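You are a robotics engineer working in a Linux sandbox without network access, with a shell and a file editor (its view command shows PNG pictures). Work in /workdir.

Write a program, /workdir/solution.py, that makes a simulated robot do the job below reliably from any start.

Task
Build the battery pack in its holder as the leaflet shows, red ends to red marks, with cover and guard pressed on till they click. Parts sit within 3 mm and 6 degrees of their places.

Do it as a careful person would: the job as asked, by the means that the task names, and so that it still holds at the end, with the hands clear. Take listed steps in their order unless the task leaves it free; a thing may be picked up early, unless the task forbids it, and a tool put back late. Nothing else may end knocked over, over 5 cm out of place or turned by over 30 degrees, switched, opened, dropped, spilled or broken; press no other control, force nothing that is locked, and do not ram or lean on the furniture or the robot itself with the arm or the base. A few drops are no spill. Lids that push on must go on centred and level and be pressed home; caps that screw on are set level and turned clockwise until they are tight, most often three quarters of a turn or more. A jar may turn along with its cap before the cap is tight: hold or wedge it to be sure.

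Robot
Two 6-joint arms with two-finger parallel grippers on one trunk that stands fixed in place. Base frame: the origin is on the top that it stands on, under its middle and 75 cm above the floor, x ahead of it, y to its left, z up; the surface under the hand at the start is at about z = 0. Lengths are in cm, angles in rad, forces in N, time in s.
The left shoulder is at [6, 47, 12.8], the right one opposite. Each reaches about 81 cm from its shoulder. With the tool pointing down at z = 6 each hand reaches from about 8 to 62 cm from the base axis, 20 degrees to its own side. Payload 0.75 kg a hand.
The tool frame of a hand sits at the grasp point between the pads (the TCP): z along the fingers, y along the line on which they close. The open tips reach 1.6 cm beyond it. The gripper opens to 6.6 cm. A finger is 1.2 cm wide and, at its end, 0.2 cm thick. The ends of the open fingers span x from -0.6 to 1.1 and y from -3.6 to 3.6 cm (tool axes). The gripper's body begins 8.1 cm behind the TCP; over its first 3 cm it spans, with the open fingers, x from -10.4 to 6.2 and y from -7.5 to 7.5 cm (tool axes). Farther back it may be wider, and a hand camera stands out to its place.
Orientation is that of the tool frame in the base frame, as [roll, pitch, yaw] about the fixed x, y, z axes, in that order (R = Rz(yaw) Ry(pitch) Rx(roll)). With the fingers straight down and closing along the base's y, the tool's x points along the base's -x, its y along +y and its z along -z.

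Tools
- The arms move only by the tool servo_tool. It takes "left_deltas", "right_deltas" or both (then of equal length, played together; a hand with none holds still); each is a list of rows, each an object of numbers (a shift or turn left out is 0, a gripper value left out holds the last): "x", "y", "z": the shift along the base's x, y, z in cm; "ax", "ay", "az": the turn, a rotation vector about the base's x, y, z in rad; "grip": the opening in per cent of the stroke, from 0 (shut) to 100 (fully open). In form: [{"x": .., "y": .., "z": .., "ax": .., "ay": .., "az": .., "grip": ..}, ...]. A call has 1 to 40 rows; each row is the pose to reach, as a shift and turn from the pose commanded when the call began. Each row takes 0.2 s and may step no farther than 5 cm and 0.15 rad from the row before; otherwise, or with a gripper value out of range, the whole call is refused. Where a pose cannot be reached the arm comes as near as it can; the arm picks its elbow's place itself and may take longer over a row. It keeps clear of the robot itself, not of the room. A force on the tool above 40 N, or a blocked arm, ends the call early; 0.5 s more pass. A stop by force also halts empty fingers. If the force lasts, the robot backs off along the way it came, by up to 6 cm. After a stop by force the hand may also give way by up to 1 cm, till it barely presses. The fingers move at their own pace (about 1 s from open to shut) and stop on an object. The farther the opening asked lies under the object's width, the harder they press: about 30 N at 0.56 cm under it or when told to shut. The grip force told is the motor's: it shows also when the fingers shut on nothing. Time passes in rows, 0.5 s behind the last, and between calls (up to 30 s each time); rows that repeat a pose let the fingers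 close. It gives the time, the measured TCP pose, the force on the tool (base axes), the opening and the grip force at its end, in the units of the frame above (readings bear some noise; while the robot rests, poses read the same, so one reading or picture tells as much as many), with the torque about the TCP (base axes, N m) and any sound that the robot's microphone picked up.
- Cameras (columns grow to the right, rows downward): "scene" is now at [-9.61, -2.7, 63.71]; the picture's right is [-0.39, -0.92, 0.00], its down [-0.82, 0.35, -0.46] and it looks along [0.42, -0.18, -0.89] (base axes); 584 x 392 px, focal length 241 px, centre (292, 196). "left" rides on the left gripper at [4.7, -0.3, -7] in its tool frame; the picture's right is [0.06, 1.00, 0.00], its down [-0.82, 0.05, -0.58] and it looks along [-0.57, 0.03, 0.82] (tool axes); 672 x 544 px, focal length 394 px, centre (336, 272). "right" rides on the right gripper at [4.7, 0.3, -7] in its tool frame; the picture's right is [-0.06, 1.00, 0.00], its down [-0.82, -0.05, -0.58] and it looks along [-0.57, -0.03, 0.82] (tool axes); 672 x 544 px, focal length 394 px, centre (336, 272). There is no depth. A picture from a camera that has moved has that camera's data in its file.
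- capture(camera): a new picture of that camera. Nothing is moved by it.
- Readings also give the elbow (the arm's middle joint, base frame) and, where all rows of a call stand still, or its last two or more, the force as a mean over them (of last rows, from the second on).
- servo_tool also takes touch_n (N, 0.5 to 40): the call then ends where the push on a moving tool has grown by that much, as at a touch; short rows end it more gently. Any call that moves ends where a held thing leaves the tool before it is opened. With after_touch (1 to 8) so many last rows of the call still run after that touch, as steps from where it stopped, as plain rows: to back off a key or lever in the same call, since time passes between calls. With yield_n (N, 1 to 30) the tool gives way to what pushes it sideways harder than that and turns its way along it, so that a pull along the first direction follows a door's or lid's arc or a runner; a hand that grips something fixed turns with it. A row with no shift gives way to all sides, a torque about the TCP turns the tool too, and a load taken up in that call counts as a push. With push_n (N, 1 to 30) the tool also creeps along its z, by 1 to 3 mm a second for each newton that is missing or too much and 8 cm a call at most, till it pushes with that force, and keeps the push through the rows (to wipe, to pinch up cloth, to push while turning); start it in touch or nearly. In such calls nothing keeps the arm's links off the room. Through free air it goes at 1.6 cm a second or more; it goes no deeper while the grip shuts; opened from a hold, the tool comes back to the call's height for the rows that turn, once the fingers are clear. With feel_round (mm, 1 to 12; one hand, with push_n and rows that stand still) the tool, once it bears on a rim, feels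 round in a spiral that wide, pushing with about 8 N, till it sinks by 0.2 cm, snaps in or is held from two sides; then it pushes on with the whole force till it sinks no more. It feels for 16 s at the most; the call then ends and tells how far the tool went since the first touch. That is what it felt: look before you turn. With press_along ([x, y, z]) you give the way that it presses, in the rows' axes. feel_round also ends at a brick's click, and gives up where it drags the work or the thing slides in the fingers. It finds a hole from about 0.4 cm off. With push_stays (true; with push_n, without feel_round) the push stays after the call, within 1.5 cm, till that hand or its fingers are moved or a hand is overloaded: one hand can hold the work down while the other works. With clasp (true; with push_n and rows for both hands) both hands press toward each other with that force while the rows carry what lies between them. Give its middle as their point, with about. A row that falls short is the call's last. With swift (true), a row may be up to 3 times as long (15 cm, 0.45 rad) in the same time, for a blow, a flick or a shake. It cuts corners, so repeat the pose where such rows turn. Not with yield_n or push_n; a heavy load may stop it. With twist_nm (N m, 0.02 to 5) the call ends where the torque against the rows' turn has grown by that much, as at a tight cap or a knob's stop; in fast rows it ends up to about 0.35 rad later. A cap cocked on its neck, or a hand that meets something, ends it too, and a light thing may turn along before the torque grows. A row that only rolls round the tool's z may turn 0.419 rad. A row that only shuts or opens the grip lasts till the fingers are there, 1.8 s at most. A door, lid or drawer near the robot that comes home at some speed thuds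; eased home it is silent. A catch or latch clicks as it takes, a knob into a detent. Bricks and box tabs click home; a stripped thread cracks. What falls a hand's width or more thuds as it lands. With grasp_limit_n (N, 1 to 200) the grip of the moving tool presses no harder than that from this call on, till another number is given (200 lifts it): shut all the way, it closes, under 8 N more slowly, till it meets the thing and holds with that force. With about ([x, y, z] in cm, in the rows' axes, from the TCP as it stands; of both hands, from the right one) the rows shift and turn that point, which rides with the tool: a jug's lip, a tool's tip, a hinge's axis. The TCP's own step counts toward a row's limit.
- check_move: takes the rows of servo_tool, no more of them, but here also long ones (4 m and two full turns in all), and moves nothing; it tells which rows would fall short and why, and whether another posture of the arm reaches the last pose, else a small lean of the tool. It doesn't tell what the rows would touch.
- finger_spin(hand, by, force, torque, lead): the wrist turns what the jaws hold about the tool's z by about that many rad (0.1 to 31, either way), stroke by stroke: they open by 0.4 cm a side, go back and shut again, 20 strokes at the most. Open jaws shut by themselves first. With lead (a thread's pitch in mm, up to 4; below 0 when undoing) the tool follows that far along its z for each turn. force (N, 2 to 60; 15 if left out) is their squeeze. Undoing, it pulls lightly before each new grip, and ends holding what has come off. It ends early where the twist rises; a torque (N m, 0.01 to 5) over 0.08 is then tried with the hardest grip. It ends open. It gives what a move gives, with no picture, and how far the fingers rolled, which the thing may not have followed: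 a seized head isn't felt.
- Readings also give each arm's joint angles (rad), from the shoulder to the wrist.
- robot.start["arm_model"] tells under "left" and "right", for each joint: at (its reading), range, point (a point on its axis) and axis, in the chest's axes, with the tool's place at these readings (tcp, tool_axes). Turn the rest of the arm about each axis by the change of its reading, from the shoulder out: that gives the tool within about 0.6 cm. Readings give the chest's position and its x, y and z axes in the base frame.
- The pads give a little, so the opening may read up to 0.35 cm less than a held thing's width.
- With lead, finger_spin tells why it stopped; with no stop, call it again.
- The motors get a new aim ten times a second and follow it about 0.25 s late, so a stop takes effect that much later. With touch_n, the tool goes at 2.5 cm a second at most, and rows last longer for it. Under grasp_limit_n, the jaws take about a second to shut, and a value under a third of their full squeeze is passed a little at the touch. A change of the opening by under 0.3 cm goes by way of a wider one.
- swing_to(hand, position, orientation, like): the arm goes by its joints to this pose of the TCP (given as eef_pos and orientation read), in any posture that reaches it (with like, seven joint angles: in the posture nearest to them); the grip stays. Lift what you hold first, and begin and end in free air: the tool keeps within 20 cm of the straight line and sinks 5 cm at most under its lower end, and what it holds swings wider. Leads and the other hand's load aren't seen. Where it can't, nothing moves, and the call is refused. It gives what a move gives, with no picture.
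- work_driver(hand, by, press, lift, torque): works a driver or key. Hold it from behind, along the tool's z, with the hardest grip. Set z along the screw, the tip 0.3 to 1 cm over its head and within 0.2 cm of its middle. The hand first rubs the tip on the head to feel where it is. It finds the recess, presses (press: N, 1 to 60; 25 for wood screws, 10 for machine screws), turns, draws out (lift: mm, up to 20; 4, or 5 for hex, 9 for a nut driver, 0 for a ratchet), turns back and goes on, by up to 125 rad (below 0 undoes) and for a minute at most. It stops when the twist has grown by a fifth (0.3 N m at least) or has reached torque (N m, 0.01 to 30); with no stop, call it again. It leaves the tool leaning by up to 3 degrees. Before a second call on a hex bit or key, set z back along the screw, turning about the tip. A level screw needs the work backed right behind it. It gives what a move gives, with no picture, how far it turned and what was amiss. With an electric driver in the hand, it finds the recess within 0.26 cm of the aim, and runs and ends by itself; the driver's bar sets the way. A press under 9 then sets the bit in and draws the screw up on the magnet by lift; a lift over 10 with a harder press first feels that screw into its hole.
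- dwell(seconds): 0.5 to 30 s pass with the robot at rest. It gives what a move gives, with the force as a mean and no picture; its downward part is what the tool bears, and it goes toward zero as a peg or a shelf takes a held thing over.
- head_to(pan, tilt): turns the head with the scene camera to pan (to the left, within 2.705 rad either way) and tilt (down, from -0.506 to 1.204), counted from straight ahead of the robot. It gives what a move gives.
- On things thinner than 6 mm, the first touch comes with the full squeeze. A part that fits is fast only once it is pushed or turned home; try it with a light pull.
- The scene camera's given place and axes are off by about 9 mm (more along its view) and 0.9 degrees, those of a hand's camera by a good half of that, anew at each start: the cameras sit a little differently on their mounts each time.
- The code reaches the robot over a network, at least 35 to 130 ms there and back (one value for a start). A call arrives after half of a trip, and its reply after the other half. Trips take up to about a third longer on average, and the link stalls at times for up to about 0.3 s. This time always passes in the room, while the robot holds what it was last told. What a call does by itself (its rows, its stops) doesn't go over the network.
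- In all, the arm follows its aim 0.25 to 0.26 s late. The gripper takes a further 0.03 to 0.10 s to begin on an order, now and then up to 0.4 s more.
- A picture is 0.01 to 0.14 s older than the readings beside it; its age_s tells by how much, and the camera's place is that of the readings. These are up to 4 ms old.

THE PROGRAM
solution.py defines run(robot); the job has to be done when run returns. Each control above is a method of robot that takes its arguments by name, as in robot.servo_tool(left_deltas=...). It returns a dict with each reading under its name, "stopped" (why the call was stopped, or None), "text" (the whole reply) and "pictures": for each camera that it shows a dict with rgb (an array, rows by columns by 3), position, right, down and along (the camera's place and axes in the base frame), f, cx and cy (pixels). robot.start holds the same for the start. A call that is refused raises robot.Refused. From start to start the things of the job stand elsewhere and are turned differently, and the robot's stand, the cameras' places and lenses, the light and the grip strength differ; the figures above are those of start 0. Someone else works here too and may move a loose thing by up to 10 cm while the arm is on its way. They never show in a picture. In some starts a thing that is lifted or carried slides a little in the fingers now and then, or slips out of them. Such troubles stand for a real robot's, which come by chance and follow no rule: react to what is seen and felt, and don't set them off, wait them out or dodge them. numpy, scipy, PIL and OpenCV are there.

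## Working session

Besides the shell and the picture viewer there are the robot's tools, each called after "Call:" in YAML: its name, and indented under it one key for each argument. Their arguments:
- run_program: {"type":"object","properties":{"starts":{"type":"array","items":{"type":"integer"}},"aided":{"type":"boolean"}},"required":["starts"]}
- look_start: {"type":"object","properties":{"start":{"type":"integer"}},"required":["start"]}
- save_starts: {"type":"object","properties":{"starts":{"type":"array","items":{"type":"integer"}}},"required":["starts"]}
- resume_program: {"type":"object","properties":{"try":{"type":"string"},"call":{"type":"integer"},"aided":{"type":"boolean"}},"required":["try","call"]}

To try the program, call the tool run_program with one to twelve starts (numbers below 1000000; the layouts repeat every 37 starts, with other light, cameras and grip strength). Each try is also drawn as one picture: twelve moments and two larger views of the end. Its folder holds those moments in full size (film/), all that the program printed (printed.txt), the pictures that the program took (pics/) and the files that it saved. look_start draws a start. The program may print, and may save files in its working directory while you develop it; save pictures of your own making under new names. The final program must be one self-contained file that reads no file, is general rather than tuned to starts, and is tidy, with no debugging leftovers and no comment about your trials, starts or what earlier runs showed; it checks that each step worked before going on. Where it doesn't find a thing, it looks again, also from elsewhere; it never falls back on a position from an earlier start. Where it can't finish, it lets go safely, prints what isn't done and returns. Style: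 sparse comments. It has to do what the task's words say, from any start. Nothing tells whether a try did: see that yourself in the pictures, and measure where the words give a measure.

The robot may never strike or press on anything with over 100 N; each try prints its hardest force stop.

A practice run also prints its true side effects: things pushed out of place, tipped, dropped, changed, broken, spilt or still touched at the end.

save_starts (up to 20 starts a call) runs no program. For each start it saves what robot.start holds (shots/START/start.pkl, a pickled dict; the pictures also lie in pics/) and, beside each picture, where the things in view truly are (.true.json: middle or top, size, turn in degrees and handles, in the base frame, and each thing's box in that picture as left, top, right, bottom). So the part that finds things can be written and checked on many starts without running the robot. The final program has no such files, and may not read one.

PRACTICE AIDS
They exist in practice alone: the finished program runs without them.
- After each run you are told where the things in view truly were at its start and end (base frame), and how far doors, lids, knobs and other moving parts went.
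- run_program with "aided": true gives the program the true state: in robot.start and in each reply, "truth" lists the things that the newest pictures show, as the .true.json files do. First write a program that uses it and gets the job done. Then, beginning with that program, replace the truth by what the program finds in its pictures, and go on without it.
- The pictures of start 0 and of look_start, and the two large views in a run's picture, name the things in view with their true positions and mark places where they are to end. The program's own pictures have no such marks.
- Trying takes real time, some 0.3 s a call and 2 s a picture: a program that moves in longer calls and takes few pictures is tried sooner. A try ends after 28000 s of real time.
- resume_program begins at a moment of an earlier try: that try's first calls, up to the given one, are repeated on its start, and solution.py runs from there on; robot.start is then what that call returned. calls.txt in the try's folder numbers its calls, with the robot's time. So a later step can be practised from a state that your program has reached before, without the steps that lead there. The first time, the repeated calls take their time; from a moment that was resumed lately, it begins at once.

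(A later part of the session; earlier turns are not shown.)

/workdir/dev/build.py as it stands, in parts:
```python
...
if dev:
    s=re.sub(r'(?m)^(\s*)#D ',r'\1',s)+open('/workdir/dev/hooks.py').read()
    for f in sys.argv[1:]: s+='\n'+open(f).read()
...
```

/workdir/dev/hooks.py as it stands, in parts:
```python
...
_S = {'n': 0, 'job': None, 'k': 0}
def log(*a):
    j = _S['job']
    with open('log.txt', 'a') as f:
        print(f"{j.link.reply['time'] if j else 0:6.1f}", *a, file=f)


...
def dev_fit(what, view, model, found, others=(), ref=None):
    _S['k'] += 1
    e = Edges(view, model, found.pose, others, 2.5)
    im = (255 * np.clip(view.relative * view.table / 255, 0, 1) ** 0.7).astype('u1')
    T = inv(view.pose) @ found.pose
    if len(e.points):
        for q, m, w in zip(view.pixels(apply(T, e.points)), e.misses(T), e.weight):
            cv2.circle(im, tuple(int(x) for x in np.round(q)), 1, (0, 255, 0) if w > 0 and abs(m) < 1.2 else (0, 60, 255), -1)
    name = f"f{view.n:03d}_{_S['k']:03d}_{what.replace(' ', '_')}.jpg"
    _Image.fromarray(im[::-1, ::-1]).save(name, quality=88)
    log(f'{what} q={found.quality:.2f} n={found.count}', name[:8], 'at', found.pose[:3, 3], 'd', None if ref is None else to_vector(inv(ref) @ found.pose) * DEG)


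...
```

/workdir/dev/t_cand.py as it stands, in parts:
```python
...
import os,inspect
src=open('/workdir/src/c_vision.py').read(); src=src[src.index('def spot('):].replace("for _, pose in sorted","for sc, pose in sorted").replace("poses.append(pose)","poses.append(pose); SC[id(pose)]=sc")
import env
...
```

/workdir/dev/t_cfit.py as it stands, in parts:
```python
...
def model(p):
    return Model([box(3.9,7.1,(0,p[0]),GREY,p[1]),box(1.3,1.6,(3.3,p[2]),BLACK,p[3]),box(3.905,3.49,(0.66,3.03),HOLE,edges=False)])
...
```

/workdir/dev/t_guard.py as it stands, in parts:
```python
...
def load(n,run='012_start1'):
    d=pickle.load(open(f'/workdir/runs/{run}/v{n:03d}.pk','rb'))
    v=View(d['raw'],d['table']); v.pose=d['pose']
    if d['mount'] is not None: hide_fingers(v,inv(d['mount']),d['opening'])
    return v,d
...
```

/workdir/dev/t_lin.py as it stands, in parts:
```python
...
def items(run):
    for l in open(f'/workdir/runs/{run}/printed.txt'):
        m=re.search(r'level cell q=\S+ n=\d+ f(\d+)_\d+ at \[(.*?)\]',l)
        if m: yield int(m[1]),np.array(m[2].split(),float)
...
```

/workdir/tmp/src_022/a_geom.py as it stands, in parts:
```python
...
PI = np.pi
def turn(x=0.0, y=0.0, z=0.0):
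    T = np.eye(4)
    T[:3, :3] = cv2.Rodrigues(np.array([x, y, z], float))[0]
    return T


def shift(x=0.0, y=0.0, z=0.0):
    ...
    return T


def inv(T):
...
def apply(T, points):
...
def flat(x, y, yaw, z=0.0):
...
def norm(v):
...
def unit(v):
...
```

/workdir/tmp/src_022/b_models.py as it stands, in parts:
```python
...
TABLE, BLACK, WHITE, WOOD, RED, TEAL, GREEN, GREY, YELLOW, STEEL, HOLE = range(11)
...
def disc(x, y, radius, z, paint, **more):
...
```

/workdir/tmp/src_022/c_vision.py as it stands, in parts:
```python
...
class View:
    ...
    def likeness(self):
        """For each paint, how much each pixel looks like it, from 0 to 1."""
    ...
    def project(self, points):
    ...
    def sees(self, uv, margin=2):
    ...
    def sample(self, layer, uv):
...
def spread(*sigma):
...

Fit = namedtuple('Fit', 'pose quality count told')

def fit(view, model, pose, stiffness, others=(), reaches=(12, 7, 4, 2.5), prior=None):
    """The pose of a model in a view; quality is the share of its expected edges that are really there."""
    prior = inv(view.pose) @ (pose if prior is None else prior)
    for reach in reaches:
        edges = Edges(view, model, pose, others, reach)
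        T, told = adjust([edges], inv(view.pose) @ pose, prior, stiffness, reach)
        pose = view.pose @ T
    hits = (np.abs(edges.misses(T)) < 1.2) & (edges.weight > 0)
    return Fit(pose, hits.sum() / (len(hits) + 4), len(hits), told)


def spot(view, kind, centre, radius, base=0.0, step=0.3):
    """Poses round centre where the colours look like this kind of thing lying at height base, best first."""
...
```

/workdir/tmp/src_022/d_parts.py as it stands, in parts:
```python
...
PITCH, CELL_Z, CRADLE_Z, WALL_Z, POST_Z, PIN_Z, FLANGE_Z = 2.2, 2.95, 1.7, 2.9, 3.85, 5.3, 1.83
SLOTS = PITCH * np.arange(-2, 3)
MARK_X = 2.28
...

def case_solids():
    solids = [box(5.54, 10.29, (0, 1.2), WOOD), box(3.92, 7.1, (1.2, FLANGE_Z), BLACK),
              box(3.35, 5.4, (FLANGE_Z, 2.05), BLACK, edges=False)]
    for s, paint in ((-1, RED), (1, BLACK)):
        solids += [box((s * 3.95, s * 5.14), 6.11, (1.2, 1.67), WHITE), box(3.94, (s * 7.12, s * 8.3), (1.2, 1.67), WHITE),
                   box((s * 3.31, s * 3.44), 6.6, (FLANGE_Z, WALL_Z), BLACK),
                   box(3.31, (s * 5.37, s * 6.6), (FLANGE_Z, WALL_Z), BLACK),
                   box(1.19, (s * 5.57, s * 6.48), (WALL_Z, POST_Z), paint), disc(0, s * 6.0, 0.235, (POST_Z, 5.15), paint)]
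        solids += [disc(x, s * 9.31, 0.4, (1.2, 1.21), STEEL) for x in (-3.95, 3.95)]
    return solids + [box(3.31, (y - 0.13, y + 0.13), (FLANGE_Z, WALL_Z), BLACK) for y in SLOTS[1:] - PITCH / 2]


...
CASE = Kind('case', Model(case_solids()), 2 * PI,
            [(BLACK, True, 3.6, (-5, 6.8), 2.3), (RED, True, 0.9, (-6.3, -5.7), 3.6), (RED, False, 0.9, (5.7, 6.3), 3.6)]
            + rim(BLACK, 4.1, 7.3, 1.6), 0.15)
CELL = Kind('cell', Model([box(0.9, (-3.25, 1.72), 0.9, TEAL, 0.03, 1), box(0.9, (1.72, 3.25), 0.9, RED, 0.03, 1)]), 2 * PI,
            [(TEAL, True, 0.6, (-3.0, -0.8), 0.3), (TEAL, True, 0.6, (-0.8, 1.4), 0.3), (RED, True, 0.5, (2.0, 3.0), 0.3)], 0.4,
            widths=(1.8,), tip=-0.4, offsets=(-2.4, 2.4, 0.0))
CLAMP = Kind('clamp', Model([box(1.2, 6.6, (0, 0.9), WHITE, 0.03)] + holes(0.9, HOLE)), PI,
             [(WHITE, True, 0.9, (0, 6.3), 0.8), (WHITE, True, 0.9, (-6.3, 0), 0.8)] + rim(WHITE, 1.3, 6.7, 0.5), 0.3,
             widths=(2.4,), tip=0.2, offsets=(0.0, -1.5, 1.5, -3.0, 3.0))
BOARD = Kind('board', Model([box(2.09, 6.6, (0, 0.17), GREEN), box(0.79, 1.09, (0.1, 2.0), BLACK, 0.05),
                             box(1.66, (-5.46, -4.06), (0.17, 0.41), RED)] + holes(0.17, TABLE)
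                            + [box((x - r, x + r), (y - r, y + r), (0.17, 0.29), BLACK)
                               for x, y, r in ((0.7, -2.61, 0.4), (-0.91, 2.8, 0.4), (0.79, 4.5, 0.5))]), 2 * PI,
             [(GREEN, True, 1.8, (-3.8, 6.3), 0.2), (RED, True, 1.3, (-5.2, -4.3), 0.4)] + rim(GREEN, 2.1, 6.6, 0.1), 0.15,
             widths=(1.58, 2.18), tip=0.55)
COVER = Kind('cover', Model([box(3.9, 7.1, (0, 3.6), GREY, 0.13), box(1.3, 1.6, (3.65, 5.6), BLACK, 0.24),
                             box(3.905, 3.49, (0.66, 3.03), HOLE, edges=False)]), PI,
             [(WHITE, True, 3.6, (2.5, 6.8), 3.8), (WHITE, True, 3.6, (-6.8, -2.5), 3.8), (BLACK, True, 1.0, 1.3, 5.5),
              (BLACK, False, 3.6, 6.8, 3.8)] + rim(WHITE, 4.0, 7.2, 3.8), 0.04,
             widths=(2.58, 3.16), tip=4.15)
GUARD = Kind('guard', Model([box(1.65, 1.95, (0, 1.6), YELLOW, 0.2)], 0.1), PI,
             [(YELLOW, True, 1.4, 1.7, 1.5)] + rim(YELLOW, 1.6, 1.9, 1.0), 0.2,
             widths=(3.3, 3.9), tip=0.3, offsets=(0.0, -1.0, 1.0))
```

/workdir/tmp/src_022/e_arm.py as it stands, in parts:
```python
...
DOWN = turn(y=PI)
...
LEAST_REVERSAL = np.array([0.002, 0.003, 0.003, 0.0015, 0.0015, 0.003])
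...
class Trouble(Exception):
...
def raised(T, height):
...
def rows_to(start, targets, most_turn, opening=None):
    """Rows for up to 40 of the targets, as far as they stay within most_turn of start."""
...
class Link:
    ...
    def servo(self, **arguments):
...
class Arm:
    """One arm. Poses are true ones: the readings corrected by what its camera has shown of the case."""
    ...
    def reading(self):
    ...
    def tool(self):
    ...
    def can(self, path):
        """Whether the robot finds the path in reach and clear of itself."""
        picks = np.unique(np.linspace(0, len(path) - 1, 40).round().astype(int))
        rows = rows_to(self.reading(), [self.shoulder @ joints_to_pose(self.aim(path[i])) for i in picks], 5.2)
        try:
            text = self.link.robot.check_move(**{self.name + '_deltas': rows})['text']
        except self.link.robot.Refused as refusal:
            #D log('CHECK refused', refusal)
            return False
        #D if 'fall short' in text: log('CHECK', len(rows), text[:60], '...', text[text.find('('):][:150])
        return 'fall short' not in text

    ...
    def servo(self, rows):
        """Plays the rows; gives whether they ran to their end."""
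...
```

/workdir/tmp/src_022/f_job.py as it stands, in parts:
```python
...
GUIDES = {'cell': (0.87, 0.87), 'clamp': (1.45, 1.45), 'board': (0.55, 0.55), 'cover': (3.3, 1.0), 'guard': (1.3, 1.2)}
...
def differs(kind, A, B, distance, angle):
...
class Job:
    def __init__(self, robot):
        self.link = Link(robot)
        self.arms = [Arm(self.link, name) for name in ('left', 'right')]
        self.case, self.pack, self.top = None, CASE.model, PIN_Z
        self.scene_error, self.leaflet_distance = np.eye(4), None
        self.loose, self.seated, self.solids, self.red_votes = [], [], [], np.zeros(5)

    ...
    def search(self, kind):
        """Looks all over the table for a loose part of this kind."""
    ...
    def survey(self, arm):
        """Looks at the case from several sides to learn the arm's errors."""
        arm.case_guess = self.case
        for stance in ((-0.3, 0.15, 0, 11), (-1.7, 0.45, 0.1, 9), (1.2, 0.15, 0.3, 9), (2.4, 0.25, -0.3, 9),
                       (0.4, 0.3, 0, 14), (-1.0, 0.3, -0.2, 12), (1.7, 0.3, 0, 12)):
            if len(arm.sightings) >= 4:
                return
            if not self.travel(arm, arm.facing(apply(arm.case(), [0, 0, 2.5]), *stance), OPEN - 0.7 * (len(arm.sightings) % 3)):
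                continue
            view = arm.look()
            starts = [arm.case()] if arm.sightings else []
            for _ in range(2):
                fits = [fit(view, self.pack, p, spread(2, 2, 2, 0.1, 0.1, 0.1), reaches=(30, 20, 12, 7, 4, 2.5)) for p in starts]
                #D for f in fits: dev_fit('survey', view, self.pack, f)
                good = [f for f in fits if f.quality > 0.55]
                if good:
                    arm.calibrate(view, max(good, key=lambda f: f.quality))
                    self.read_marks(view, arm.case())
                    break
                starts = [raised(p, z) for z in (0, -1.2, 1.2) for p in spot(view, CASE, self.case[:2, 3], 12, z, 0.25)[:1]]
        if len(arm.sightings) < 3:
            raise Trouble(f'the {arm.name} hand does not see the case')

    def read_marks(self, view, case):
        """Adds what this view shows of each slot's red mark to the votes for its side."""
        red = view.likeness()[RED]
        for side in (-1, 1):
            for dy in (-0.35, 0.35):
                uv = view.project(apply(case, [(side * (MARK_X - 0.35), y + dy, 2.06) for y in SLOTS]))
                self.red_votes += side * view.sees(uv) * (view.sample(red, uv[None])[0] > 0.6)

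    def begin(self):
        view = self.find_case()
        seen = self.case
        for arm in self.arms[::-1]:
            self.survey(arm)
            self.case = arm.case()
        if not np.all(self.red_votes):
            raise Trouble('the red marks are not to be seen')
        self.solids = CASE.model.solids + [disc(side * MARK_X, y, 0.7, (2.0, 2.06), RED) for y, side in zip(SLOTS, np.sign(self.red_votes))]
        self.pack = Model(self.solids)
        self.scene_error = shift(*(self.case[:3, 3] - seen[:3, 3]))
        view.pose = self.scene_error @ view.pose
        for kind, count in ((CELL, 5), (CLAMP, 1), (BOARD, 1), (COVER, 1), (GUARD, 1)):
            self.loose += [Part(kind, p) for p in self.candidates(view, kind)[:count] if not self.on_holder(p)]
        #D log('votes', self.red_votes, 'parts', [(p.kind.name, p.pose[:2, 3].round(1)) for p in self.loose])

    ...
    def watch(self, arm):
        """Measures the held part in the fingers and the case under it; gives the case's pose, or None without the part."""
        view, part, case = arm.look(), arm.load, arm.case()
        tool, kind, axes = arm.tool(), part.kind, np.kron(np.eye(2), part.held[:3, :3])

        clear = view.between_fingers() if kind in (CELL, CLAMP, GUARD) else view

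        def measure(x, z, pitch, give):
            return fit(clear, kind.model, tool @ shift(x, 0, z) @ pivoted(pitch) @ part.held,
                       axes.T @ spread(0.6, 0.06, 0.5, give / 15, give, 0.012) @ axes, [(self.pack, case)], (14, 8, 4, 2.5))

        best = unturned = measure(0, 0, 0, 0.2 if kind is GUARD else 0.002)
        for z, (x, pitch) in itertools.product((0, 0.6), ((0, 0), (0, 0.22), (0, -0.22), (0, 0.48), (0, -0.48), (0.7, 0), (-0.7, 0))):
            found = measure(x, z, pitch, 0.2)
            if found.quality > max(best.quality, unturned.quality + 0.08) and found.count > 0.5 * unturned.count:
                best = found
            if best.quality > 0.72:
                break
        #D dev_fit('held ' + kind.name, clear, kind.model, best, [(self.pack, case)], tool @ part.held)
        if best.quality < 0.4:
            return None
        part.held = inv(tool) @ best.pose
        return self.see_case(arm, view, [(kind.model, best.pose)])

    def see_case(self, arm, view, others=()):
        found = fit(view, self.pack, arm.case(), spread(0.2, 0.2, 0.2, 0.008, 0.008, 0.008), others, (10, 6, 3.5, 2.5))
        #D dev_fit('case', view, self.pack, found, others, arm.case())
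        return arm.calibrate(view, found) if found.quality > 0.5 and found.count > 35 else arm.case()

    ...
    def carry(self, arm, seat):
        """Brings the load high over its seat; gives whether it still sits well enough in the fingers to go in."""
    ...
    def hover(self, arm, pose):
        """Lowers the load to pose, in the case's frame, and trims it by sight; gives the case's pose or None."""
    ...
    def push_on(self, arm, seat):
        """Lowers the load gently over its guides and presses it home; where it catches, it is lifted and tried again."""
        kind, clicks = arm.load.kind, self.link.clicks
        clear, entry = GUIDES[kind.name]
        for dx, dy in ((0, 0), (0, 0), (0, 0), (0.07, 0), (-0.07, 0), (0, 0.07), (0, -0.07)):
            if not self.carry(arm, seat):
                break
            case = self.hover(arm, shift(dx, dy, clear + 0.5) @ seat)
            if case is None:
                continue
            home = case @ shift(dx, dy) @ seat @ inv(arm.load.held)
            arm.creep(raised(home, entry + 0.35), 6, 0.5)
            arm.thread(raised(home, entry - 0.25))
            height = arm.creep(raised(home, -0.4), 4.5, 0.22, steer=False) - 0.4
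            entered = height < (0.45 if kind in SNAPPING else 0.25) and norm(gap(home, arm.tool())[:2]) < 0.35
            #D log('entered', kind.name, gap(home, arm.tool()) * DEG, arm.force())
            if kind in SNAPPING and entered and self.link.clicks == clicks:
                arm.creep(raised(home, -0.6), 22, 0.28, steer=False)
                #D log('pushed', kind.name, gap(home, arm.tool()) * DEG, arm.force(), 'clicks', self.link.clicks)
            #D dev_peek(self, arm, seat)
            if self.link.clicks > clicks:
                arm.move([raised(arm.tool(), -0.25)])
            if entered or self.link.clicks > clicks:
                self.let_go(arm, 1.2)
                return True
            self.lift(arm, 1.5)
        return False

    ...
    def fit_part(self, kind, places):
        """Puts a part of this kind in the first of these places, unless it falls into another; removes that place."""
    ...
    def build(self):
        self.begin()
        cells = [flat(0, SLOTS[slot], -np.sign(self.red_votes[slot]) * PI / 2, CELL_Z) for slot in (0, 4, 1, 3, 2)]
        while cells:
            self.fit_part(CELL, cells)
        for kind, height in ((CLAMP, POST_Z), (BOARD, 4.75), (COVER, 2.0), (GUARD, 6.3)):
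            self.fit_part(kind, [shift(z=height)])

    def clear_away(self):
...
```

View /workdir/tmp/m.png

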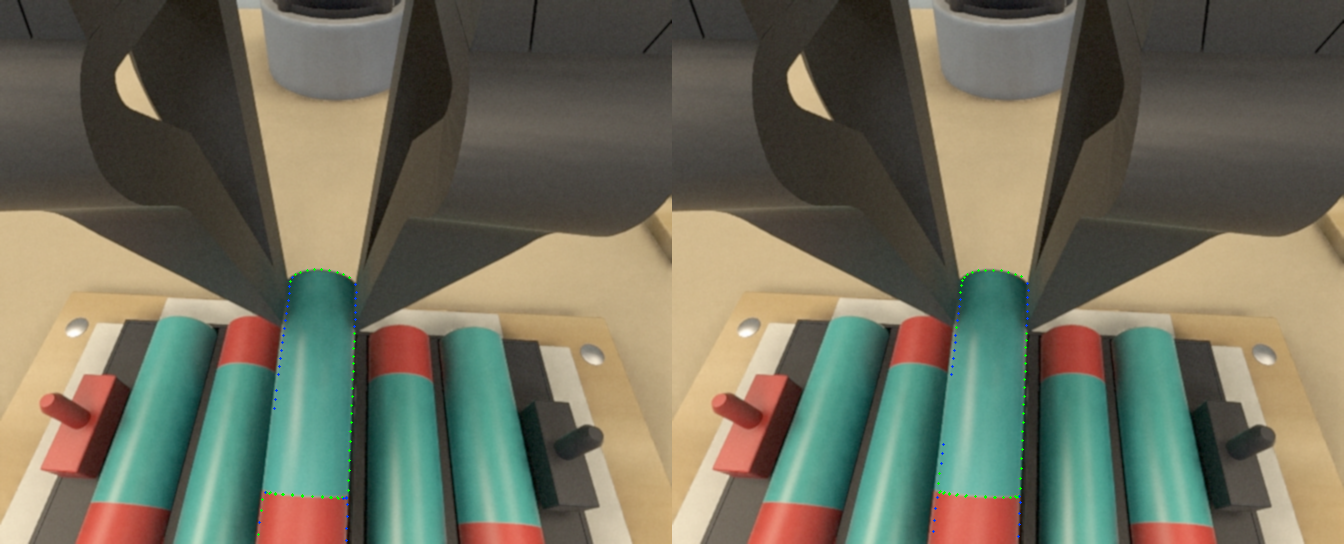

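```bash
cd /workdir && cat > dev/t_thread.py <<'E'
import sys,re,glob
import numpy as np
np.set_printoptions(precision=2,suppress=True,linewidth=200)
vec=lambda s:np.array([float(x) for x in s.split()])
for d in sorted(glob.glob(f'/workdir/runs/{sys.argv[1]}*')):
    L=open(d+'/log.txt').read().split('\n'); th=[]; plan=''
    for l in L:
        if ' plan ' in l: plan=l.split()[3]+' '+re.search(r'pick \[(.*?)\]',l)[1].split()[-3]+' '+re.search(r'pick \[(.*?)\]',l)[1].split()[-2]+' '+re.search(r'pick \[(.*?)\]',l)[1].split()[-1]
        if ' held ' in l: th=[]
        m=re.search(r'thread \[(.*?)\] F \[(.*?)\]',l)
        if m: th.append(np.r_[vec(m[1]),vec(m[2])[2]])
        m=re.search(r'entered (\w+) \[(.*?)\]',l)
        if m and m[1]==sys.argv[2]:
            e=vec(m[2]); print(d[-2:],'CAUGHT' if e[2]>0.45 else 'in    ',plan[:24].ljust(24),' '.join(str(t) for t in th[-2:]),'end',e[:3])
E
python3 dev/t_thread.py 022 guard
```

```text
58 in     right -3.14 0. 0.        [ 0.03  0.07 -0.13  1.6 ] [0.04 0.05 0.01 2.5 ] end [-0.1  -0.01 -0.12]
59 CAUGHT right -2.22 2.22 0.      [-0.05 -0.04 -0.21  4.1 ] [-0.05 -0.03 -0.19  9.3 ] end [0.07 0.06 1.14]
59 CAUGHT right -2.22 2.22 0.      [-0.05 -0.07 -0.16  4.6 ] [-0.05 -0.06 -0.14 11.2 ] end [0.08 0.11 1.09]
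59 in     right -2.22 2.22 0.      [-0.02 -0.04 -0.1   2.5 ] [-0.04 -0.05  0.03  2.1 ] end [-0.01  0.06 -0.18]
61 in     left 2.14 2.14 -0.16     [-0.03  0.   -0.18  1.3 ] [-0.05 -0.02  0.13  0.2 ] end [ 0.06 -0.04 -0.15]
63 in     right 2.14 2.14 -0.16    [ 0.01  0.01 -0.17 -0.9 ] [-0.01 -0.1   0.03  3.3 ] end [ 0.01  0.08 -0.16]
64 in     right -3.14 0. 0.        [-0.06 -0.07 -0.48  2.9 ] [-0.03  0.06 -0.    3.3 ] end [ 0.   -0.02 -0.13]
66 in     left 0. 3.14 0.          [-0.05  0.04 -0.21  3.6 ] [-0.06  0.07  0.04  3.4 ] end [ 0.02 -0.03 -0.12]
67 in     right -2.14 -2.14 -0.16  [ 0.    0.04 -0.65 -0.1 ] [ 0.02  0.11 -0.16  8.9 ] end [-0.   -0.09 -0.17]
68 CAUGHT right 2.22 2.22 -0.      [-0.02 -0.07 -0.23  3.9 ] [-0.01 -0.06 -0.18  8.5 ] end [0.02 0.09 1.01]
68 CAUGHT right 2.22 2.22 -0.      [ 0.02 -0.05 -0.26  2.3 ] [ 0.01 -0.09 -0.16  8.8 ] end [-0.02  0.11  1.1 ]
68 CAUGHT right 2.22 2.22 -0.      [-0.03 -0.02 -0.13  4.5 ] [-0.04 -0.05 -0.1  13.2 ] end [0.02 0.1  1.05]
68 in     right 2.22 2.22 -0.      [ 0.01 -0.02 -0.26  2.3 ] [ 0.05  0.   -0.04  2.7 ] end [-0.07 -0.   -0.14]
70 in     right 2.22 2.22 -0.      [-0.03 -0.09 -0.26  4.9 ] [ 0.05  0.1  -0.01  1.3 ] end [-0.02 -0.02 -0.1 ]
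71 in     right 2.22 2.22 -0.      [ 0.04  0.   -0.09  3.5 ] [0.05 0.1  0.23 3.3 ] end [-0.02 -0.01 -0.1 ]
72 in     right -2.14 -2.14 -0.16  [ 0.06 -0.06 -0.11  2.5 ] [ 0.05  0.06 -0.03 -2.1 ] end [ 0.04 -0.02 -0.02]
```

```bash
cd /workdir && cat > dev/t_thread2.py <<'E'
import sys,re,glob
import numpy as np
np.set_printoptions(precision=2,suppress=True,linewidth=200)
vec=lambda s:np.array([float(x) for x in s.split()])
for d in sorted(glob.glob('/workdir/runs/02[01]*')):
    L=open(d+'/log.txt').read().split('\n'); th=[]; plan=''
    for l in L:
        if ' plan ' in l: plan=l.split()[3]
        if ' held ' in l: th=[]
        m=re.search(r'creep \[(.*?)\] F \[(.*?)\]',l)
        if m: th.append(np.r_[vec(m[1])[:3],vec(m[2])[2]])
        m=re.search(r'entered (\w+) \[(.*?)\]',l)
        if m and m[1]==sys.argv[1]:
            e=vec(m[2]); near=[t for t in th if -1.75<t[2]<-1.15]
            print(d[-2:],'CAUGHT' if e[2]>0.45 else 'in    ',plan.ljust(6),' '.join(str(t) for t in near[:2]),'end',e[:3])
E
python3 dev/t_thread2.py guard | sort -k3,3 -k2,2
```

```text
45 in     left   [ 0.    0.05 -1.46  2.9 ] [ 0.01  0.02 -1.28  2.5 ] end [-0.03 -0.02 -0.18]
51 in     left   [-0.    0.05 -1.47  2.3 ] [ 0.    0.05 -1.24  3.  ] end [-0.01 -0.01 -0.12]
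37 in     right  [ 0.01  0.03 -1.35  3.5 ] [-0.    0.02 -1.23  3.3 ] end [ 0.    0.   -0.17]
39 in     right  [-0.02  0.01 -1.33  3.2 ] end [ 0.02  0.02 -0.14]
40 in     right  [-0.02 -0.05 -1.57  2.4 ] [-0.04 -0.02 -1.28  1.9 ] end [ 0.01 -0.01 -0.11]
41 in     right  [ 0.06  0.05 -1.29  1.9 ] end [ 0.02  0.   -0.09]
42 in     right  [ 0.05 -0.11 -1.65  2.9 ] [ 0.05 -0.06 -1.41  2.  ] end [-0.02  0.1  -0.12]
44 in     right  [-0.04  0.01 -1.5   2.8 ] [-0.01  0.05 -1.38  3.4 ] end [-0.02  0.03 -0.11]
46 in     right  [ 0.02  0.13 -1.23  3.3 ] end [-0.02 -0.11 -0.13]
47 in     right  [-0.07  0.02 -1.29  1.1 ] end [ 0.06 -0.08 -0.12]
48 in     right  [ 0.02  0.08 -1.37  3.1 ] [ 0.02  0.08 -1.19  1.5 ] end [-0.06 -0.03 -0.11]
49 in     right   end [-0.   -0.01 -0.08]
50 in     right  [ 0.05  0.02 -1.41  1.2 ] [ 0.05  0.02 -1.39  2.3 ] end [-0.03 -0.02 -0.06]
53 in     right  [-0.01  0.01 -1.31  2.4 ] [-0.01  0.   -1.17  2.3 ] end [-0.03 -0.04 -0.12]
54 in     right  [ 0.04  0.02 -1.37  2.7 ] [ 0.05  0.06 -1.22  2.7 ] end [-0.1  -0.02 -0.13]
55 in     right  [ 0.03  0.01 -1.38  2.6 ] [-0.    0.01 -1.18  2.6 ] end [ 0.02 -0.04 -0.15]
56 in     right  [ 0.03  0.03 -1.27  2.  ] end [-0.05 -0.   -0.16]
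57 in     right  [ 0.01 -0.02 -1.4   2.6 ] [ 0.01 -0.06 -1.34  2.3 ] end [-0.03  0.06 -0.12]
62 in     right  [-0.04  0.04 -1.46  2.9 ] [-0.03  0.02 -1.19  2.3 ] end [ 0.05 -0.02 -0.1 ]
69 in     right  [ 0.06  0.04 -1.55  2.5 ] [ 0.05  0.03 -1.39  3.6 ] end [-0.02 -0.01 -0.15]
51 CAUGHT left   [-0.   0.2 -1.5  5.2] [-0.    0.19 -1.49  9.  ] end [ 0.01 -0.23  1.09]
37 CAUGHT right  [ 0.1  -0.   -1.51  2.3 ] [ 0.1  -0.   -1.49  6.  ] end [-0.09  0.02  1.08]
41 CAUGHT right  [ 0.07 -0.03 -1.56  7.1 ] [ 0.03 -0.08 -1.56 12.4 ] end [-0.03  0.08  1.16]
44 CAUGHT right  [-0.19  0.1  -1.52 10.  ] [-0.21  0.05 -1.51 13.2 ] end [ 0.21 -0.05  1.11]
45 CAUGHT right  [ 0.02  0.01 -1.54  4.8 ] [-0.02 -0.07 -1.55  7.2 ] end [0.07 0.15 1.08]
45 CAUGHT right  [-0.04 -0.04 -1.4   8.1 ] [-0.06 -0.08 -1.4  10.2 ] end [0.1  0.19 0.79]
46 CAUGHT right  [-0.   -0.15 -1.53  9.7 ] [-0.   -0.2  -1.54 11.3 ] end [0.   0.2  1.14]
47 CAUGHT right  [-0.03 -0.12 -1.58 11.3 ] end [0.03 0.12 1.18]
53 CAUGHT right  [-0.23  0.03 -1.52 11.9 ] end [ 0.23 -0.03  1.12]
56 CAUGHT right  [-0.01 -0.13 -1.56  2.4 ] [-0.02 -0.15 -1.54  7.3 ] end [0.02 0.22 1.13]
56 CAUGHT right  [-0.1  -0.03 -1.52 10.3 ] [-0.12 -0.06 -1.52 13.5 ] end [0.12 0.06 1.12]
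57 CAUGHT right  [-0.07 -0.07 -1.46  5.3 ] [-0.08 -0.1  -1.44  9.8 ] end [0.11 0.13 1.03]
62 CAUGHT right  [ 0.12 -0.06 -1.52  9.5 ] [ 0.11 -0.06 -1.51 11.3 ] end [-0.11  0.06  1.11]
```

```bash
cd /workdir && python3 - <<'E'
import re,glob,numpy as np
best=[];false=[];chis=[]
for f in sorted(glob.glob('runs/02[012]*/log.txt')):
    L=open(f).read().split('\n'); g={}
    for l in L:
        m=re.search(r'survey q=([\d.]+) n=(\d+) f(\d+)_\d+ at \[(.*?)\]',l)
        if m: g.setdefault(m[3],[]).append((float(m[1]),int(m[2]),np.array(m[4].split(),float)))
    for k,v in g.items():
        b=max(v,key=lambda x:x[0]); best.append((b[0],f[5:16],k))
        false+=[(x[0],f[5:16],k,round(float(np.linalg.norm(x[2]-b[2])),1)) for x in v if np.linalg.norm(x[2]-b[2])>0.5]
    c=[float(x) for x in re.findall(r'chi ([\d.]+)',open(f).read())]
    chis.append((c[3],c[7],max(c)))
print(sorted(best)[:8]); print(sorted(false)[-8:]); print(np.sort(np.array(chis),0)[-6:])
E
```

```text
[(0.1, '022_start72', '002'), (0.21, '022_start61', '002'), (0.38, '021_start45', '002'), (0.49, '020_start47', '002'), (0.66, '022_start65', '004'), (0.71, '022_start72', '003'), (0.73, '020_start69', '003'), (0.73, '021_start40', '004')]
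[(0.27, '020_start42', '002', 2.3), (0.27, '021_start45', '002', 2.0), (0.28, '022_start68', '002', 1.1), (0.35, '022_start67', '006', 3.6), (0.35, '022_start72', '003', 1.0), (0.38, '020_start41', '006', 2.1), (0.44, '020_start55', '006', 2.8), (0.45, '022_start65', '002', 2.9)]
[[ 3.2  2.9  7.1]
 [ 3.5  3.   7.4]
 [ 3.5  3.1  7.8]
 [ 3.6  3.6  8.2]
 [ 4.   3.7  9.2]
 [31.1 30.  31.1]]
```

```bash
cd /workdir && python3 - <<'E'
import re
def sub(path,a,b):
    s=open(path).read(); assert s.count(a)==1,(path,a,s.count(a)); open(path,'w').write(s.replace(a,b))
J='src/f_job.py'
sub(J,"""                starts = [raised(p, z) for z in (0, -1.2, 1.2) for p in spot(view, CASE, self.case[:2, 3], 12, z, 0.25)[:1]]
""","""                starts = [p @ turn(z=PI * differs(CASE, p, self.case, np.inf, PI / 2))
                          for z in (0, -1.2, 1.2) for p in spot(view, CASE, self.case[:2, 3], 12, z, 0.25)[:1]]
""")
sub(J,"good = [f for f in fits if f.quality > 0.55]","good = [f for f in fits if f.quality > 0.58]")
sub(J,'''        """Adds what this view shows of each slot's red mark to the votes for its side."""
        red = view.likeness()[RED]
        for side in (-1, 1):
            for dy in (-0.35, 0.35):
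                uv = view.project(apply(case, [(side * (MARK_X - 0.35), y + dy, 2.06) for y in SLOTS]))
                self.red_votes += side * view.sees(uv) * (view.sample(red, uv[None])[0] > 0.6)
''','''        """Adds what this view shows of each slot's red mark, and last of the red post, to the votes for its side."""
        red = view.likeness()[RED]
        for side, d in itertools.product((-1, 1), (-0.35, 0.35)):
            points = [(side * (MARK_X - 0.35), y + d, 2.06) for y in SLOTS] + [(2 * d, side * 6.0, POST_Z)]
            uv = view.project(apply(case, points))
            self.red_votes += side * view.sees(uv) * (view.sample(red, uv[None])[0] > 0.6)
''')
sub(J,"[], [], [], np.zeros(5)","[], [], [], np.zeros(len(SLOTS) + 1)")
sub(J,"""        if not np.all(self.red_votes):
            raise Trouble('the red marks are not to be seen')
        self.solids = CASE.model.solids + [disc(side * MARK_X, y, 0.7, (2.0, 2.06), RED) for y, side in zip(SLOTS, np.sign(self.red_votes))]
""","""        if np.abs(self.red_votes).min() < 3:
            raise Trouble('the red marks are not to be seen')
        sides = np.sign(self.red_votes)
        self.solids = case_solids(sides[-1]) + [disc(side * MARK_X, y, 0.7, (2.0, 2.06), RED) for y, side in zip(SLOTS, sides)]
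""")
sub(J,"""        for kind, height in ((CLAMP, POST_Z), (BOARD, 4.75), (COVER, 2.0), (GUARD, 6.3)):
            self.fit_part(kind, [shift(z=height)])
""","""        for kind, height in ((CLAMP, POST_Z), (BOARD, 4.75), (COVER, 2.0), (GUARD, 6.3)):
            self.fit_part(kind, [flat(0, 0, PI * (self.red_votes[-1] > 0), height)])
""")
sub(J,"""            if found.quality > max(best.quality, unturned.quality + 0.08) and found.count > 0.5 * unturned.count:
""","""            if found.quality > max(best.quality, unturned.quality + 0.08) and found.hits > 0.9 * best.hits:
""")
sub(J,"found.quality > 0.5 and found.count > 35","found.quality > 0.5 and found.hits > 22")
sub(J,"""        clear, entry = GUIDES[kind.name]
        for dx, dy in ((0, 0), (0, 0), (0, 0), (0.07, 0), (-0.07, 0), (0, 0.07), (0, -0.07)):
            if not self.carry(arm, seat):
                break
            case = self.hover(arm, shift(dx, dy, clear + 0.5) @ seat)
            if case is None:
                continue
            home = case @ shift(dx, dy) @ seat @ inv(arm.load.held)
""","""        clear, entry = GUIDES[kind.name]
        # A touch from below pushes the soft arm outward, so the aim lies a little toward the shoulder.
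        inward = 0.04 * unit(apply(inv(arm.case()), arm.shoulder[:3, 3])[:2])
        for aside in inward + [(0, 0), (0, 0), (0, 0), (0.07, 0), (-0.07, 0), (0, 0.07), (0, -0.07)]:
            if not self.carry(arm, seat):
                break
            case = self.hover(arm, shift(*aside, clear + 0.5) @ seat)
            if case is None:
                continue
            home = case @ shift(*aside) @ seat @ inv(arm.load.held)
""")
V='src/c_vision.py'
sub(V,"'pose quality count told'","'pose quality hits told'")
sub(V,"hits.sum() / (len(hits) + 4), len(hits), told)","hits.sum() / (len(hits) + 4), hits.sum(), told)")
P='src/d_parts.py'
sub(P,"def case_solids():","def case_solids(red_end=-1):")
sub(P,"for s, paint in ((-1, RED), (1, BLACK)):","for s, paint in ((red_end, RED), (-red_end, BLACK)):")
sub('dev/hooks.py',"n={found.count}","n={found.hits}")
sub('src/e_arm.py',"""        except self.link.robot.Refused as refusal:
            #D log('CHECK refused', refusal)
""","""        except self.link.robot.Refused:
            #D log('CHECK refused')
""")
E
sed -i 's/f\.count/f.hits/g' dev/t_watch.py
cat > dev/x_drop.py <<'E'
_move = Arm.move
_D = {'done': {}, 'rng': None}


def _drop_move(self, path, opening=None, least=LEAST_REVERSAL):
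    if _D['rng'] is None:
        _D['rng'] = np.random.default_rng(int(abs(self.reading()[0, 3]) * 1e4))
        _D['cell'] = int(_D['rng'].integers(0, 5))
    part = self.load
    if part is not None and len(path) > 4 and part.kind.name not in _D['done'] and (part.kind is not CELL or len(_S['job'].seated) >= _D['cell']):
        _D['done'][part.kind.name] = 1
        n = int(_D['rng'].integers(1, len(path) + 1))
        _move(self, path[:n], opening, least)
        log('INJECT', part.kind.name, n, len(path), (self.tool() @ part.held)[:3, 3], 'case', self.case()[:2, 3])
        self.link.servo(**{self.name + '_deltas': rows_to(DOWN, [DOWN] * 2, 1, part.width + 0.8)})
        self.link.servo(**{self.name + '_deltas': rows_to(DOWN, [DOWN] * 4, 1, 0)})
        return _move(self, path[n:n + 1] or path[-1:], opening, least)
    return _move(self, path, opening, least)


Arm.move = _drop_move
E
python3 - <<'E'
import sys; sys.path.insert(0,'/workdir/dev')
from t_guard import *
for run in ('022_start58','022_start61','022_start72','022_start70','022_start64'):
    class J: red_votes=np.zeros(6)
    j=J()
    for n in range(2,10):
        v,d=load(n,run)
        f=fit(v,CASE.model,d['case'],spread(2,2,2,.1,.1,.1),reaches=(30,20,12,7,4,2.5))
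        if f.quality>0.58: Job.read_marks(j,v,f.pose)
    print(run,j.red_votes)
E
python3 dev/build.py dev/x_drop.py
```

```text
022_start58 [ 11. -14.  14. -14.  13. -10.]
022_start61 [  9. -11.  12. -10.  11.  -8.]
022_start72 [  7. -12.  12. -12.  12.  -8.]
022_start70 [ 12. -12.  12. -11.  11.  -9.]
022_start64 [ 13. -13.  14. -13.  13. -11.]
1515 lines
```

Call:
run_program:
  starts: [65,74,76,78,80,82,84,86]

```text
start 65: the program ran to its end; ended at 725 s after 530 calls; force stops 0; side effects: none; picture: runs/023_start65/film.png
truly, at the start (base frame, cm): battery cell middle [7.0, 25.4, 1.7], turned -67.0 degrees; battery cell middle [8.8, 21.2, 1.7], turned -67.0 degrees; battery cell middle [10.6, 17.0, 1.7], turned -67.0 degrees; battery cell middle [12.5, 12.7, 1.7], turned -67.0 degrees; battery cell middle [14.3, 8.5, 1.7], turned -67.0 degrees; cell clamp middle [22.3, 24.7, 0.5], turned 77.0 degrees; circuit board middle [17.9, -14.0, 1.0], turned -5.0 degrees; pack cover middle [25.2, -33.3, 2.8], turned 91.0 degrees; terminal guard middle [40.3, -21.2, 0.8], turned 117.0 degrees; lower pack case middle [27.0, 1.0, 3.3], turned -90.0 degrees; stereo camera leaflet middle [59.1, -23.0, 13.3], turned 90.0 degrees; cell cradle middle [10.6, 17.0, 0.6], turned -67.0 degrees; battery pack leaflet middle [56.7, 27.1, 13.3], turned -77.0 degrees
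truly, at the end (base frame, cm): battery cell middle [26.9, 1.0, 2.9], turned 90.0 degrees; battery cell middle [27.0, 3.1, 2.9], turned -90.0 degrees; battery cell middle [26.9, -1.3, 2.9], turned 90.0 degrees; battery cell middle [26.9, 5.4, 2.9], turned 90.0 degrees; battery cell middle [26.9, -3.5, 2.9], turned -90.0 degrees; cell clamp middle [27.0, 1.0, 4.3], turned 90.0 degrees; circuit board middle [27.0, 1.0, 5.8], turned -90.0 degrees; pack cover middle [7.5, -9.9, 3.9], turned 95.0 degrees; terminal guard middle [40.3, -21.2, 0.8], turned 117.0 degrees; desktop computer plug middle [8.8, -76.0, 7.5], turned 90.0 degrees; cell cradle middle [10.6, 17.1, 0.6], turned -67.0 degrees; battery pack leaflet middle [56.7, 27.1, 13.3], turned -77.0 degrees
Not finished: the right arm finds no way back. In place: cell, cell, cell, cell, cell, clamp, board.
Not finished: the right arm finds no way back. In place: cell, cell, cell, cell, cell, clamp, board.

start 74: the program ran to its end; ended at 891 s after 737 calls; force stops 1, the hardest at 40 N; side effects: none; picture: runs/023_start74/film.png
truly, at the start (base frame, cm): battery cell middle [13.0, 28.5, 1.7], turned -92.0 degrees; battery cell middle [12.8, 23.9, 1.7], turned -92.0 degrees; battery cell middle [12.7, 19.3, 1.7], turned -92.0 degrees; battery cell middle [12.5, 14.7, 1.7], turned -92.0 degrees; battery cell middle [12.3, 10.1, 1.7], turned -92.0 degrees; cell clamp middle [38.3, -3.3, 0.5], turned 85.0 degrees; circuit board middle [15.7, -13.8, 1.0], turned 89.0 degrees; pack cover middle [24.9, -48.0, 2.8], turned -69.0 degrees; terminal guard middle [14.8, -32.7, 0.8], turned 96.0 degrees; lower pack case middle [27.0, -4.0, 3.3], turned -90.0 degrees; battery pack leaflet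 middle [59.3, 18.9, 13.3], turned -80.0 degrees; cell cradle middle [12.7, 19.4, 0.6], turned -92.0 degrees; stereo camera leaflet middle [59.1, -28.0, 13.3], turned 90.0 degrees
truly, at the end (base frame, cm): battery cell middle [26.9, -4.0, 2.9], turned 90.0 degrees; battery cell middle [27.0, -1.8, 2.9], turned -90.0 degrees; battery cell middle [27.0, -6.2, 2.9], turned 90.0 degrees; battery cell middle [27.0, 0.5, 2.9], turned 90.0 degrees; battery cell middle [27.0, -8.4, 2.9], turned -90.0 degrees; cell clamp middle [27.0, -4.0, 4.3], turned -90.0 degrees; circuit board middle [27.0, -4.0, 5.8], turned -90.0 degrees; pack cover middle [27.0, -4.0, 4.8], turned -90.0 degrees; terminal guard middle [27.0, -4.0, 7.1], turned -90.0 degrees; cell cradle middle [12.6, 19.7, 0.6], turned -92.0 degrees; stereo camera leaflet middle [59.1, -28.0, 13.3], turned 90.0 degrees; battery pack leaflet middle [59.3, 18.9, 13.3], turned -80.0 degrees; lower pack case middle [27.0, -4.0, 3.3], turned -90.0 degrees

start 76: the program ran to its end; ended at 819 s after 660 calls; force stops 0; side effects: none; picture: runs/023_start76/film.png
truly, at the start (base frame, cm): battery cell middle [17.0, 26.4, 1.7], turned -93.0 degrees; battery cell middle [16.8, 21.8, 1.7], turned -93.0 degrees; battery cell middle [16.6, 17.2, 1.7], turned -93.0 degrees; battery cell middle [16.3, 12.7, 1.7], turned -93.0 degrees; battery cell middle [16.1, 8.1, 1.7], turned -93.0 degrees; cell clamp middle [28.7, 29.9, 0.5], turned -158.0 degrees; circuit board middle [12.7, -7.4, 1.0], turned 65.0 degrees; pack cover middle [39.9, -25.0, 2.8], turned 77.0 degrees; terminal guard middle [17.3, -19.5, 0.8], turned 129.0 degrees; lower pack case middle [27.0, -4.0, 3.3], turned -90.0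 degrees; battery pack leaflet middle [59.6, 18.8, 13.3], turned -82.0 degrees; cell cradle middle [16.6, 17.3, 0.6], turned -93.0 degrees; stereo camera leaflet middle [59.1, -28.0, 13.3], turned 90.0 degrees
truly, at the end (base frame, cm): battery cell middle [27.1, -1.7, 2.9], turned -90.0 degrees; battery cell middle [27.0, -6.3, 2.9], turned -90.0 degrees; battery cell middle [27.0, 0.4, 2.9], turned -90.0 degrees; battery cell middle [27.1, -4.0, 2.9], turned -90.0 degrees; battery cell middle [27.0, -8.5, 2.9], turned -90.0 degrees; cell clamp middle [27.1, -4.0, 4.3], turned -90.0 degrees; circuit board middle [27.1, -4.0, 5.8], turned -90.0 degrees; pack cover middle [27.0, -4.0, 4.8], turned -90.0 degrees; terminal guard middle [27.0, -4.0, 7.1], turned 90.0 degrees; cell cradle middle [16.5, 17.7, 0.6], turned -93.0 degrees; stereo camera leaflet middle [59.1, -28.0, 13.3], turned 90.0 degrees; battery pack leaflet middle [59.6, 18.8, 13.3], turned -82.0 degrees

start 78: the program ran to its end; ended at 729 s after 565 calls; force stops 0; side effects: none; picture: runs/023_start78/film.png
truly, at the start (base frame, cm): battery cell middle [27.9, 31.0, 1.7], turned -73.0 degrees; battery cell middle [29.3, 26.6, 1.7], turned -73.0 degrees; battery cell middle [30.7, 22.2, 1.7], turned -73.0 degrees; battery cell middle [32.1, 17.8, 1.7], turned -73.0 degrees; battery cell middle [33.4, 13.5, 1.7], turned -73.0 degrees; cell clamp middle [10.5, 27.3, 0.5], turned -124.0 degrees; circuit board middle [19.2, -39.5, 1.0], turned 92.0 degrees; pack cover middle [37.3, -44.6, 2.8], turned 99.0 degrees; terminal guard middle [26.8, -20.8, 0.8], turned -155.0 degrees; lower pack case middle [27.0, -4.0, 3.3], turned -90.0 degrees; cell cradle middle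 [30.7, 22.3, 0.6], turned -73.0 degrees; battery pack leaflet middle [58.3, 20.6, 13.3], turned -103.0 degrees; stereo camera leaflet middle [59.1, -28.0, 13.3], turned 90.0 degrees
truly, at the end (base frame, cm): battery cell middle [26.9, -4.1, 2.9], turned 90.0 degrees; battery cell middle [26.9, -1.8, 2.9], turned -90.0 degrees; battery cell middle [27.0, -6.2, 2.9], turned -90.0 degrees; battery cell middle [26.9, 0.4, 2.9], turned 90.0 degrees; battery cell middle [27.1, -8.5, 2.9], turned -90.0 degrees; cell clamp middle [27.0, -4.1, 4.3], turned -90.0 degrees; circuit board middle [27.0, -4.1, 5.8], turned -90.0 degrees; pack cover middle [27.0, -4.1, 4.8], turned 90.0 degrees; terminal guard middle [28.8, -23.6, 2.0], turned -163.0 degrees; cell cradle middle [30.6, 22.5, 0.6], turned -72.0 degrees; stereo camera leaflet middle [59.1, -28.0, 13.3], turned 90.0 degrees; battery pack leaflet middle [58.3, 20.6, 13.3], turned -103.0 degrees
Not finished: the guard lies where no hand can grip it. In place: cell, cell, cell, cell, cell, clamp, board, cover.

start 80: the program ran to its end; ended at 770 s after 608 calls; force stops 0; side effects: none; picture: runs/023_start80/film.png
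truly, at the start (base frame, cm): battery cell middle [16.0, 24.8, 1.7], turned -121.0 degrees; battery cell middle [13.6, 20.8, 1.7], turned -121.0 degrees; battery cell middle [11.2, 16.9, 1.7], turned -121.0 degrees; battery cell middle [8.8, 13.0, 1.7], turned -121.0 degrees; battery cell middle [6.4, 9.1, 1.7], turned -121.0 degrees; cell clamp middle [39.5, -2.0, 0.5], turned 66.0 degrees; circuit board middle [25.0, -25.0, 1.0], turned 169.0 degrees; pack cover middle [40.4, -22.0, 2.8], turned 95.0 degrees; terminal guard middle [22.1, -40.5, 0.8], turned -82.0 degrees; lower pack case middle [27.0, -4.0, 3.3], turned -90.0 degrees; stereo camera leaflet middle [59.1, -28.0, 13.3], turned 90.0 degrees; battery pack leaflet middle [60.6, 19.5, 13.3], turned -91.0 degrees; cell cradle middle [11.2, 17.0, 0.6], turned -121.0 degrees
truly, at the end (base frame, cm): battery cell middle [26.9, -4.0, 2.9], turned 90.0 degrees; battery cell middle [27.0, -1.8, 2.9], turned -90.0 degrees; battery cell middle [26.9, -6.2, 2.9], turned 90.0 degrees; battery cell middle [27.0, 0.5, 2.9], turned 90.0 degrees; battery cell middle [26.9, -8.4, 2.9], turned -90.0 degrees; cell clamp middle [26.9, -4.0, 4.3], turned -90.0 degrees; circuit board middle [27.0, -4.0, 5.8], turned -90.0 degrees; pack cover middle [27.0, -4.0, 4.8], turned 90.0 degrees; terminal guard middle [27.0, -4.0, 7.1], turned -90.0 degrees; cell cradle middle [11.2, 16.9, 0.6], turned -121.0 degrees; stereo camera leaflet middle [59.1, -28.0, 13.3], turned 90.0 degrees; battery pack leaflet middle [60.6, 19.5, 13.3], turned -91.0 degrees; lower pack case middle [27.0, -4.0, 3.3], turned -90.0 degrees

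start 82: the program ran to its end; ended at 829 s after 681 calls; force stops 0; side effects: none; picture: runs/023_start82/film.png
truly, at the start (base frame, cm): battery cell middle [12.7, 30.1, 1.7], turned -84.0 degrees; battery cell middle [13.2, 25.5, 1.7], turned -84.0 degrees; battery cell middle [13.7, 20.9, 1.7], turned -84.0 degrees; battery cell middle [14.1, 16.3, 1.7], turned -84.0 degrees; battery cell middle [14.6, 11.8, 1.7], turned -84.0 degrees; cell clamp middle [42.4, 14.3, 0.5], turned 149.0 degrees; circuit board middle [11.0, -21.5, 1.0], turned 159.0 degrees; pack cover middle [36.3, -24.6, 2.8], turned 109.0 degrees; terminal guard middle [20.9, -36.2, 0.8], turned 159.0 degrees; lower pack case middle [27.0, 6.0, 3.3], turned -90.0 degrees; stereo camera leaflet middle [59.1, -18.0, 13.3], turned 90.0 degrees; cell cradle middle [13.7, 21.0, 0.6], turned -84.0 degrees; battery pack leaflet middle [61.5, 27.2, 13.3], turned -90.0 degrees
truly, at the end (base frame, cm): battery cell middle [26.9, 6.0, 2.9], turned 90.0 degrees; battery cell middle [26.9, 8.2, 2.9], turned -90.0 degrees; battery cell middle [27.0, 3.7, 2.9], turned -90.0 degrees; battery cell middle [26.9, 10.4, 2.9], turned 90.0 degrees; battery cell middle [27.0, 1.5, 2.9], turned -90.0 degrees; circuit board middle [26.9, 5.9, 5.8], turned -90.0 degrees; pack cover middle [27.0, 6.0, 4.8], turned -90.0 degrees; terminal guard middle [17.0, -37.3, 1.7], turned -129.0 degrees; cell cradle middle [13.6, 21.0, 0.6], turned -84.0 degrees; battery pack leaflet middle [61.5, 27.2, 13.3], turned -90.0 degrees; lower pack case middle [27.0, 6.0, 3.3], turned -90.0 degrees
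Not finished: the guard lies where no hand can grip it. In place: cell, cell, cell, cell, cell, clamp, board, cover.

start 84: the program ran to its end; ended at 1977 s after 1157 calls; force stops 0; side effects: cells cell2 on the floor; picture: runs/023_start84/film.png
truly, at the start (base frame, cm): battery cell middle [0.9, 30.6, 1.7], turned -91.0 degrees; battery cell middle [0.8, 26.0, 1.7], turned -91.0 degrees; battery cell middle [0.7, 21.4, 1.7], turned -91.0 degrees; battery cell middle [0.6, 16.8, 1.7], turned -91.0 degrees; battery cell middle [0.5, 12.2, 1.7], turned -91.0 degrees; cell clamp middle [14.5, 34.0, 0.5], turned 168.0 degrees; circuit board middle [4.8, -22.7, 1.0], turned 95.0 degrees; pack cover middle [23.9, -22.2, 2.8], turned 8.0 degrees; terminal guard middle [18.9, -37.5, 0.8], turned 154.0 degrees; battery pack leaflet middle [46.2, 26.8, 13.3], turned -92.0 degrees; stereo camera leaflet middle [49.1, -23.0, 13.3], turned 90.0 degrees; lower pack case middle [17.0, 1.0, 3.3], turned -90.0 degrees; lens rack middle [68.0, 28.0, 0.8], turned 90.0 degrees; camera cover middle [67.5, -3.5, 2.2], turned 90.0 degrees; cell cradle middle [0.7, 21.5, 0.6], turned -91.0 degrees
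truly, at the end (base frame, cm): battery cell middle [16.9, 3.1, 2.9], turned -90.0 degrees; battery cell middle [17.0, -1.3, 2.9], turned -90.0 degrees; battery cell middle [16.9, 5.4, 2.9], turned 90.0 degrees; battery cell middle [16.9, -3.5, 2.9], turned -90.0 degrees; cell clamp middle [14.5, 34.0, 0.5], turned 168.0 degrees; circuit board middle [4.8, -22.7, 1.0], turned 95.0 degrees; pack cover middle [23.9, -22.2, 2.8], turned 8.0 degrees; terminal guard middle [18.9, -37.5, 0.8], turned 154.0 degrees; battery pack leaflet middle [46.2, 26.8, 13.3], turned -92.0 degrees; stereo camera leaflet middle [49.1, -23.0, 13.3], turned 90.0 degrees; cell cradle middle [0.7, 21.8, 0.6], turned -91.0 degrees
Not finished: no loose cell is to be seen. In place: cell, cell, cell, cell.

start 86: the program ran to its end; ended at 1793 s after 1212 calls; force stops 0; side effects: none; picture: runs/023_start86/film.png
truly, at the start (base frame, cm): battery cell middle [23.1, 39.9, 1.7], turned -108.0 degrees; battery cell middle [21.7, 35.5, 1.7], turned -108.0 degrees; battery cell middle [20.2, 31.2, 1.7], turned -108.0 degrees; battery cell middle [18.8, 26.8, 1.7], turned -108.0 degrees; battery cell middle [17.3, 22.4, 1.7], turned -108.0 degrees; cell clamp middle [37.6, 29.5, 0.5], turned 52.0 degrees; circuit board middle [14.1, -6.2, 1.0], turned 87.0 degrees; pack cover middle [35.8, -20.0, 2.8], turned 142.0 degrees; terminal guard middle [9.6, -31.8, 0.8], turned -93.0 degrees; cell cradle middle [20.2, 31.2, 0.6], turned -108.0 degrees; battery pack leaflet middle [56.5, 29.9, 13.3], turned -90.0 degrees; stereo camera leaflet middle [59.1, -18.0, 13.3], turned 90.0 degrees; lower pack case middle [27.0, 6.0, 3.3], turned -90.0 degrees
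truly, at the end (base frame, cm): pack cover middle [27.0, 6.0, 4.8], turned -90.0 degrees; terminal guard middle [4.8, 7.2, 1.7], turned 154.0 degrees; cell cradle middle [20.2, 31.4, 0.6], turned -108.0 degrees; battery pack leaflet middle [56.5, 29.9, 13.3], turned -90.0 degrees; lower pack case middle [27.0, 6.0, 3.3], turned -90.0 degrees
Not finished: the guard could not be put in. In place: cell, cell, cell, cell, cell, clamp, board, cover.
```

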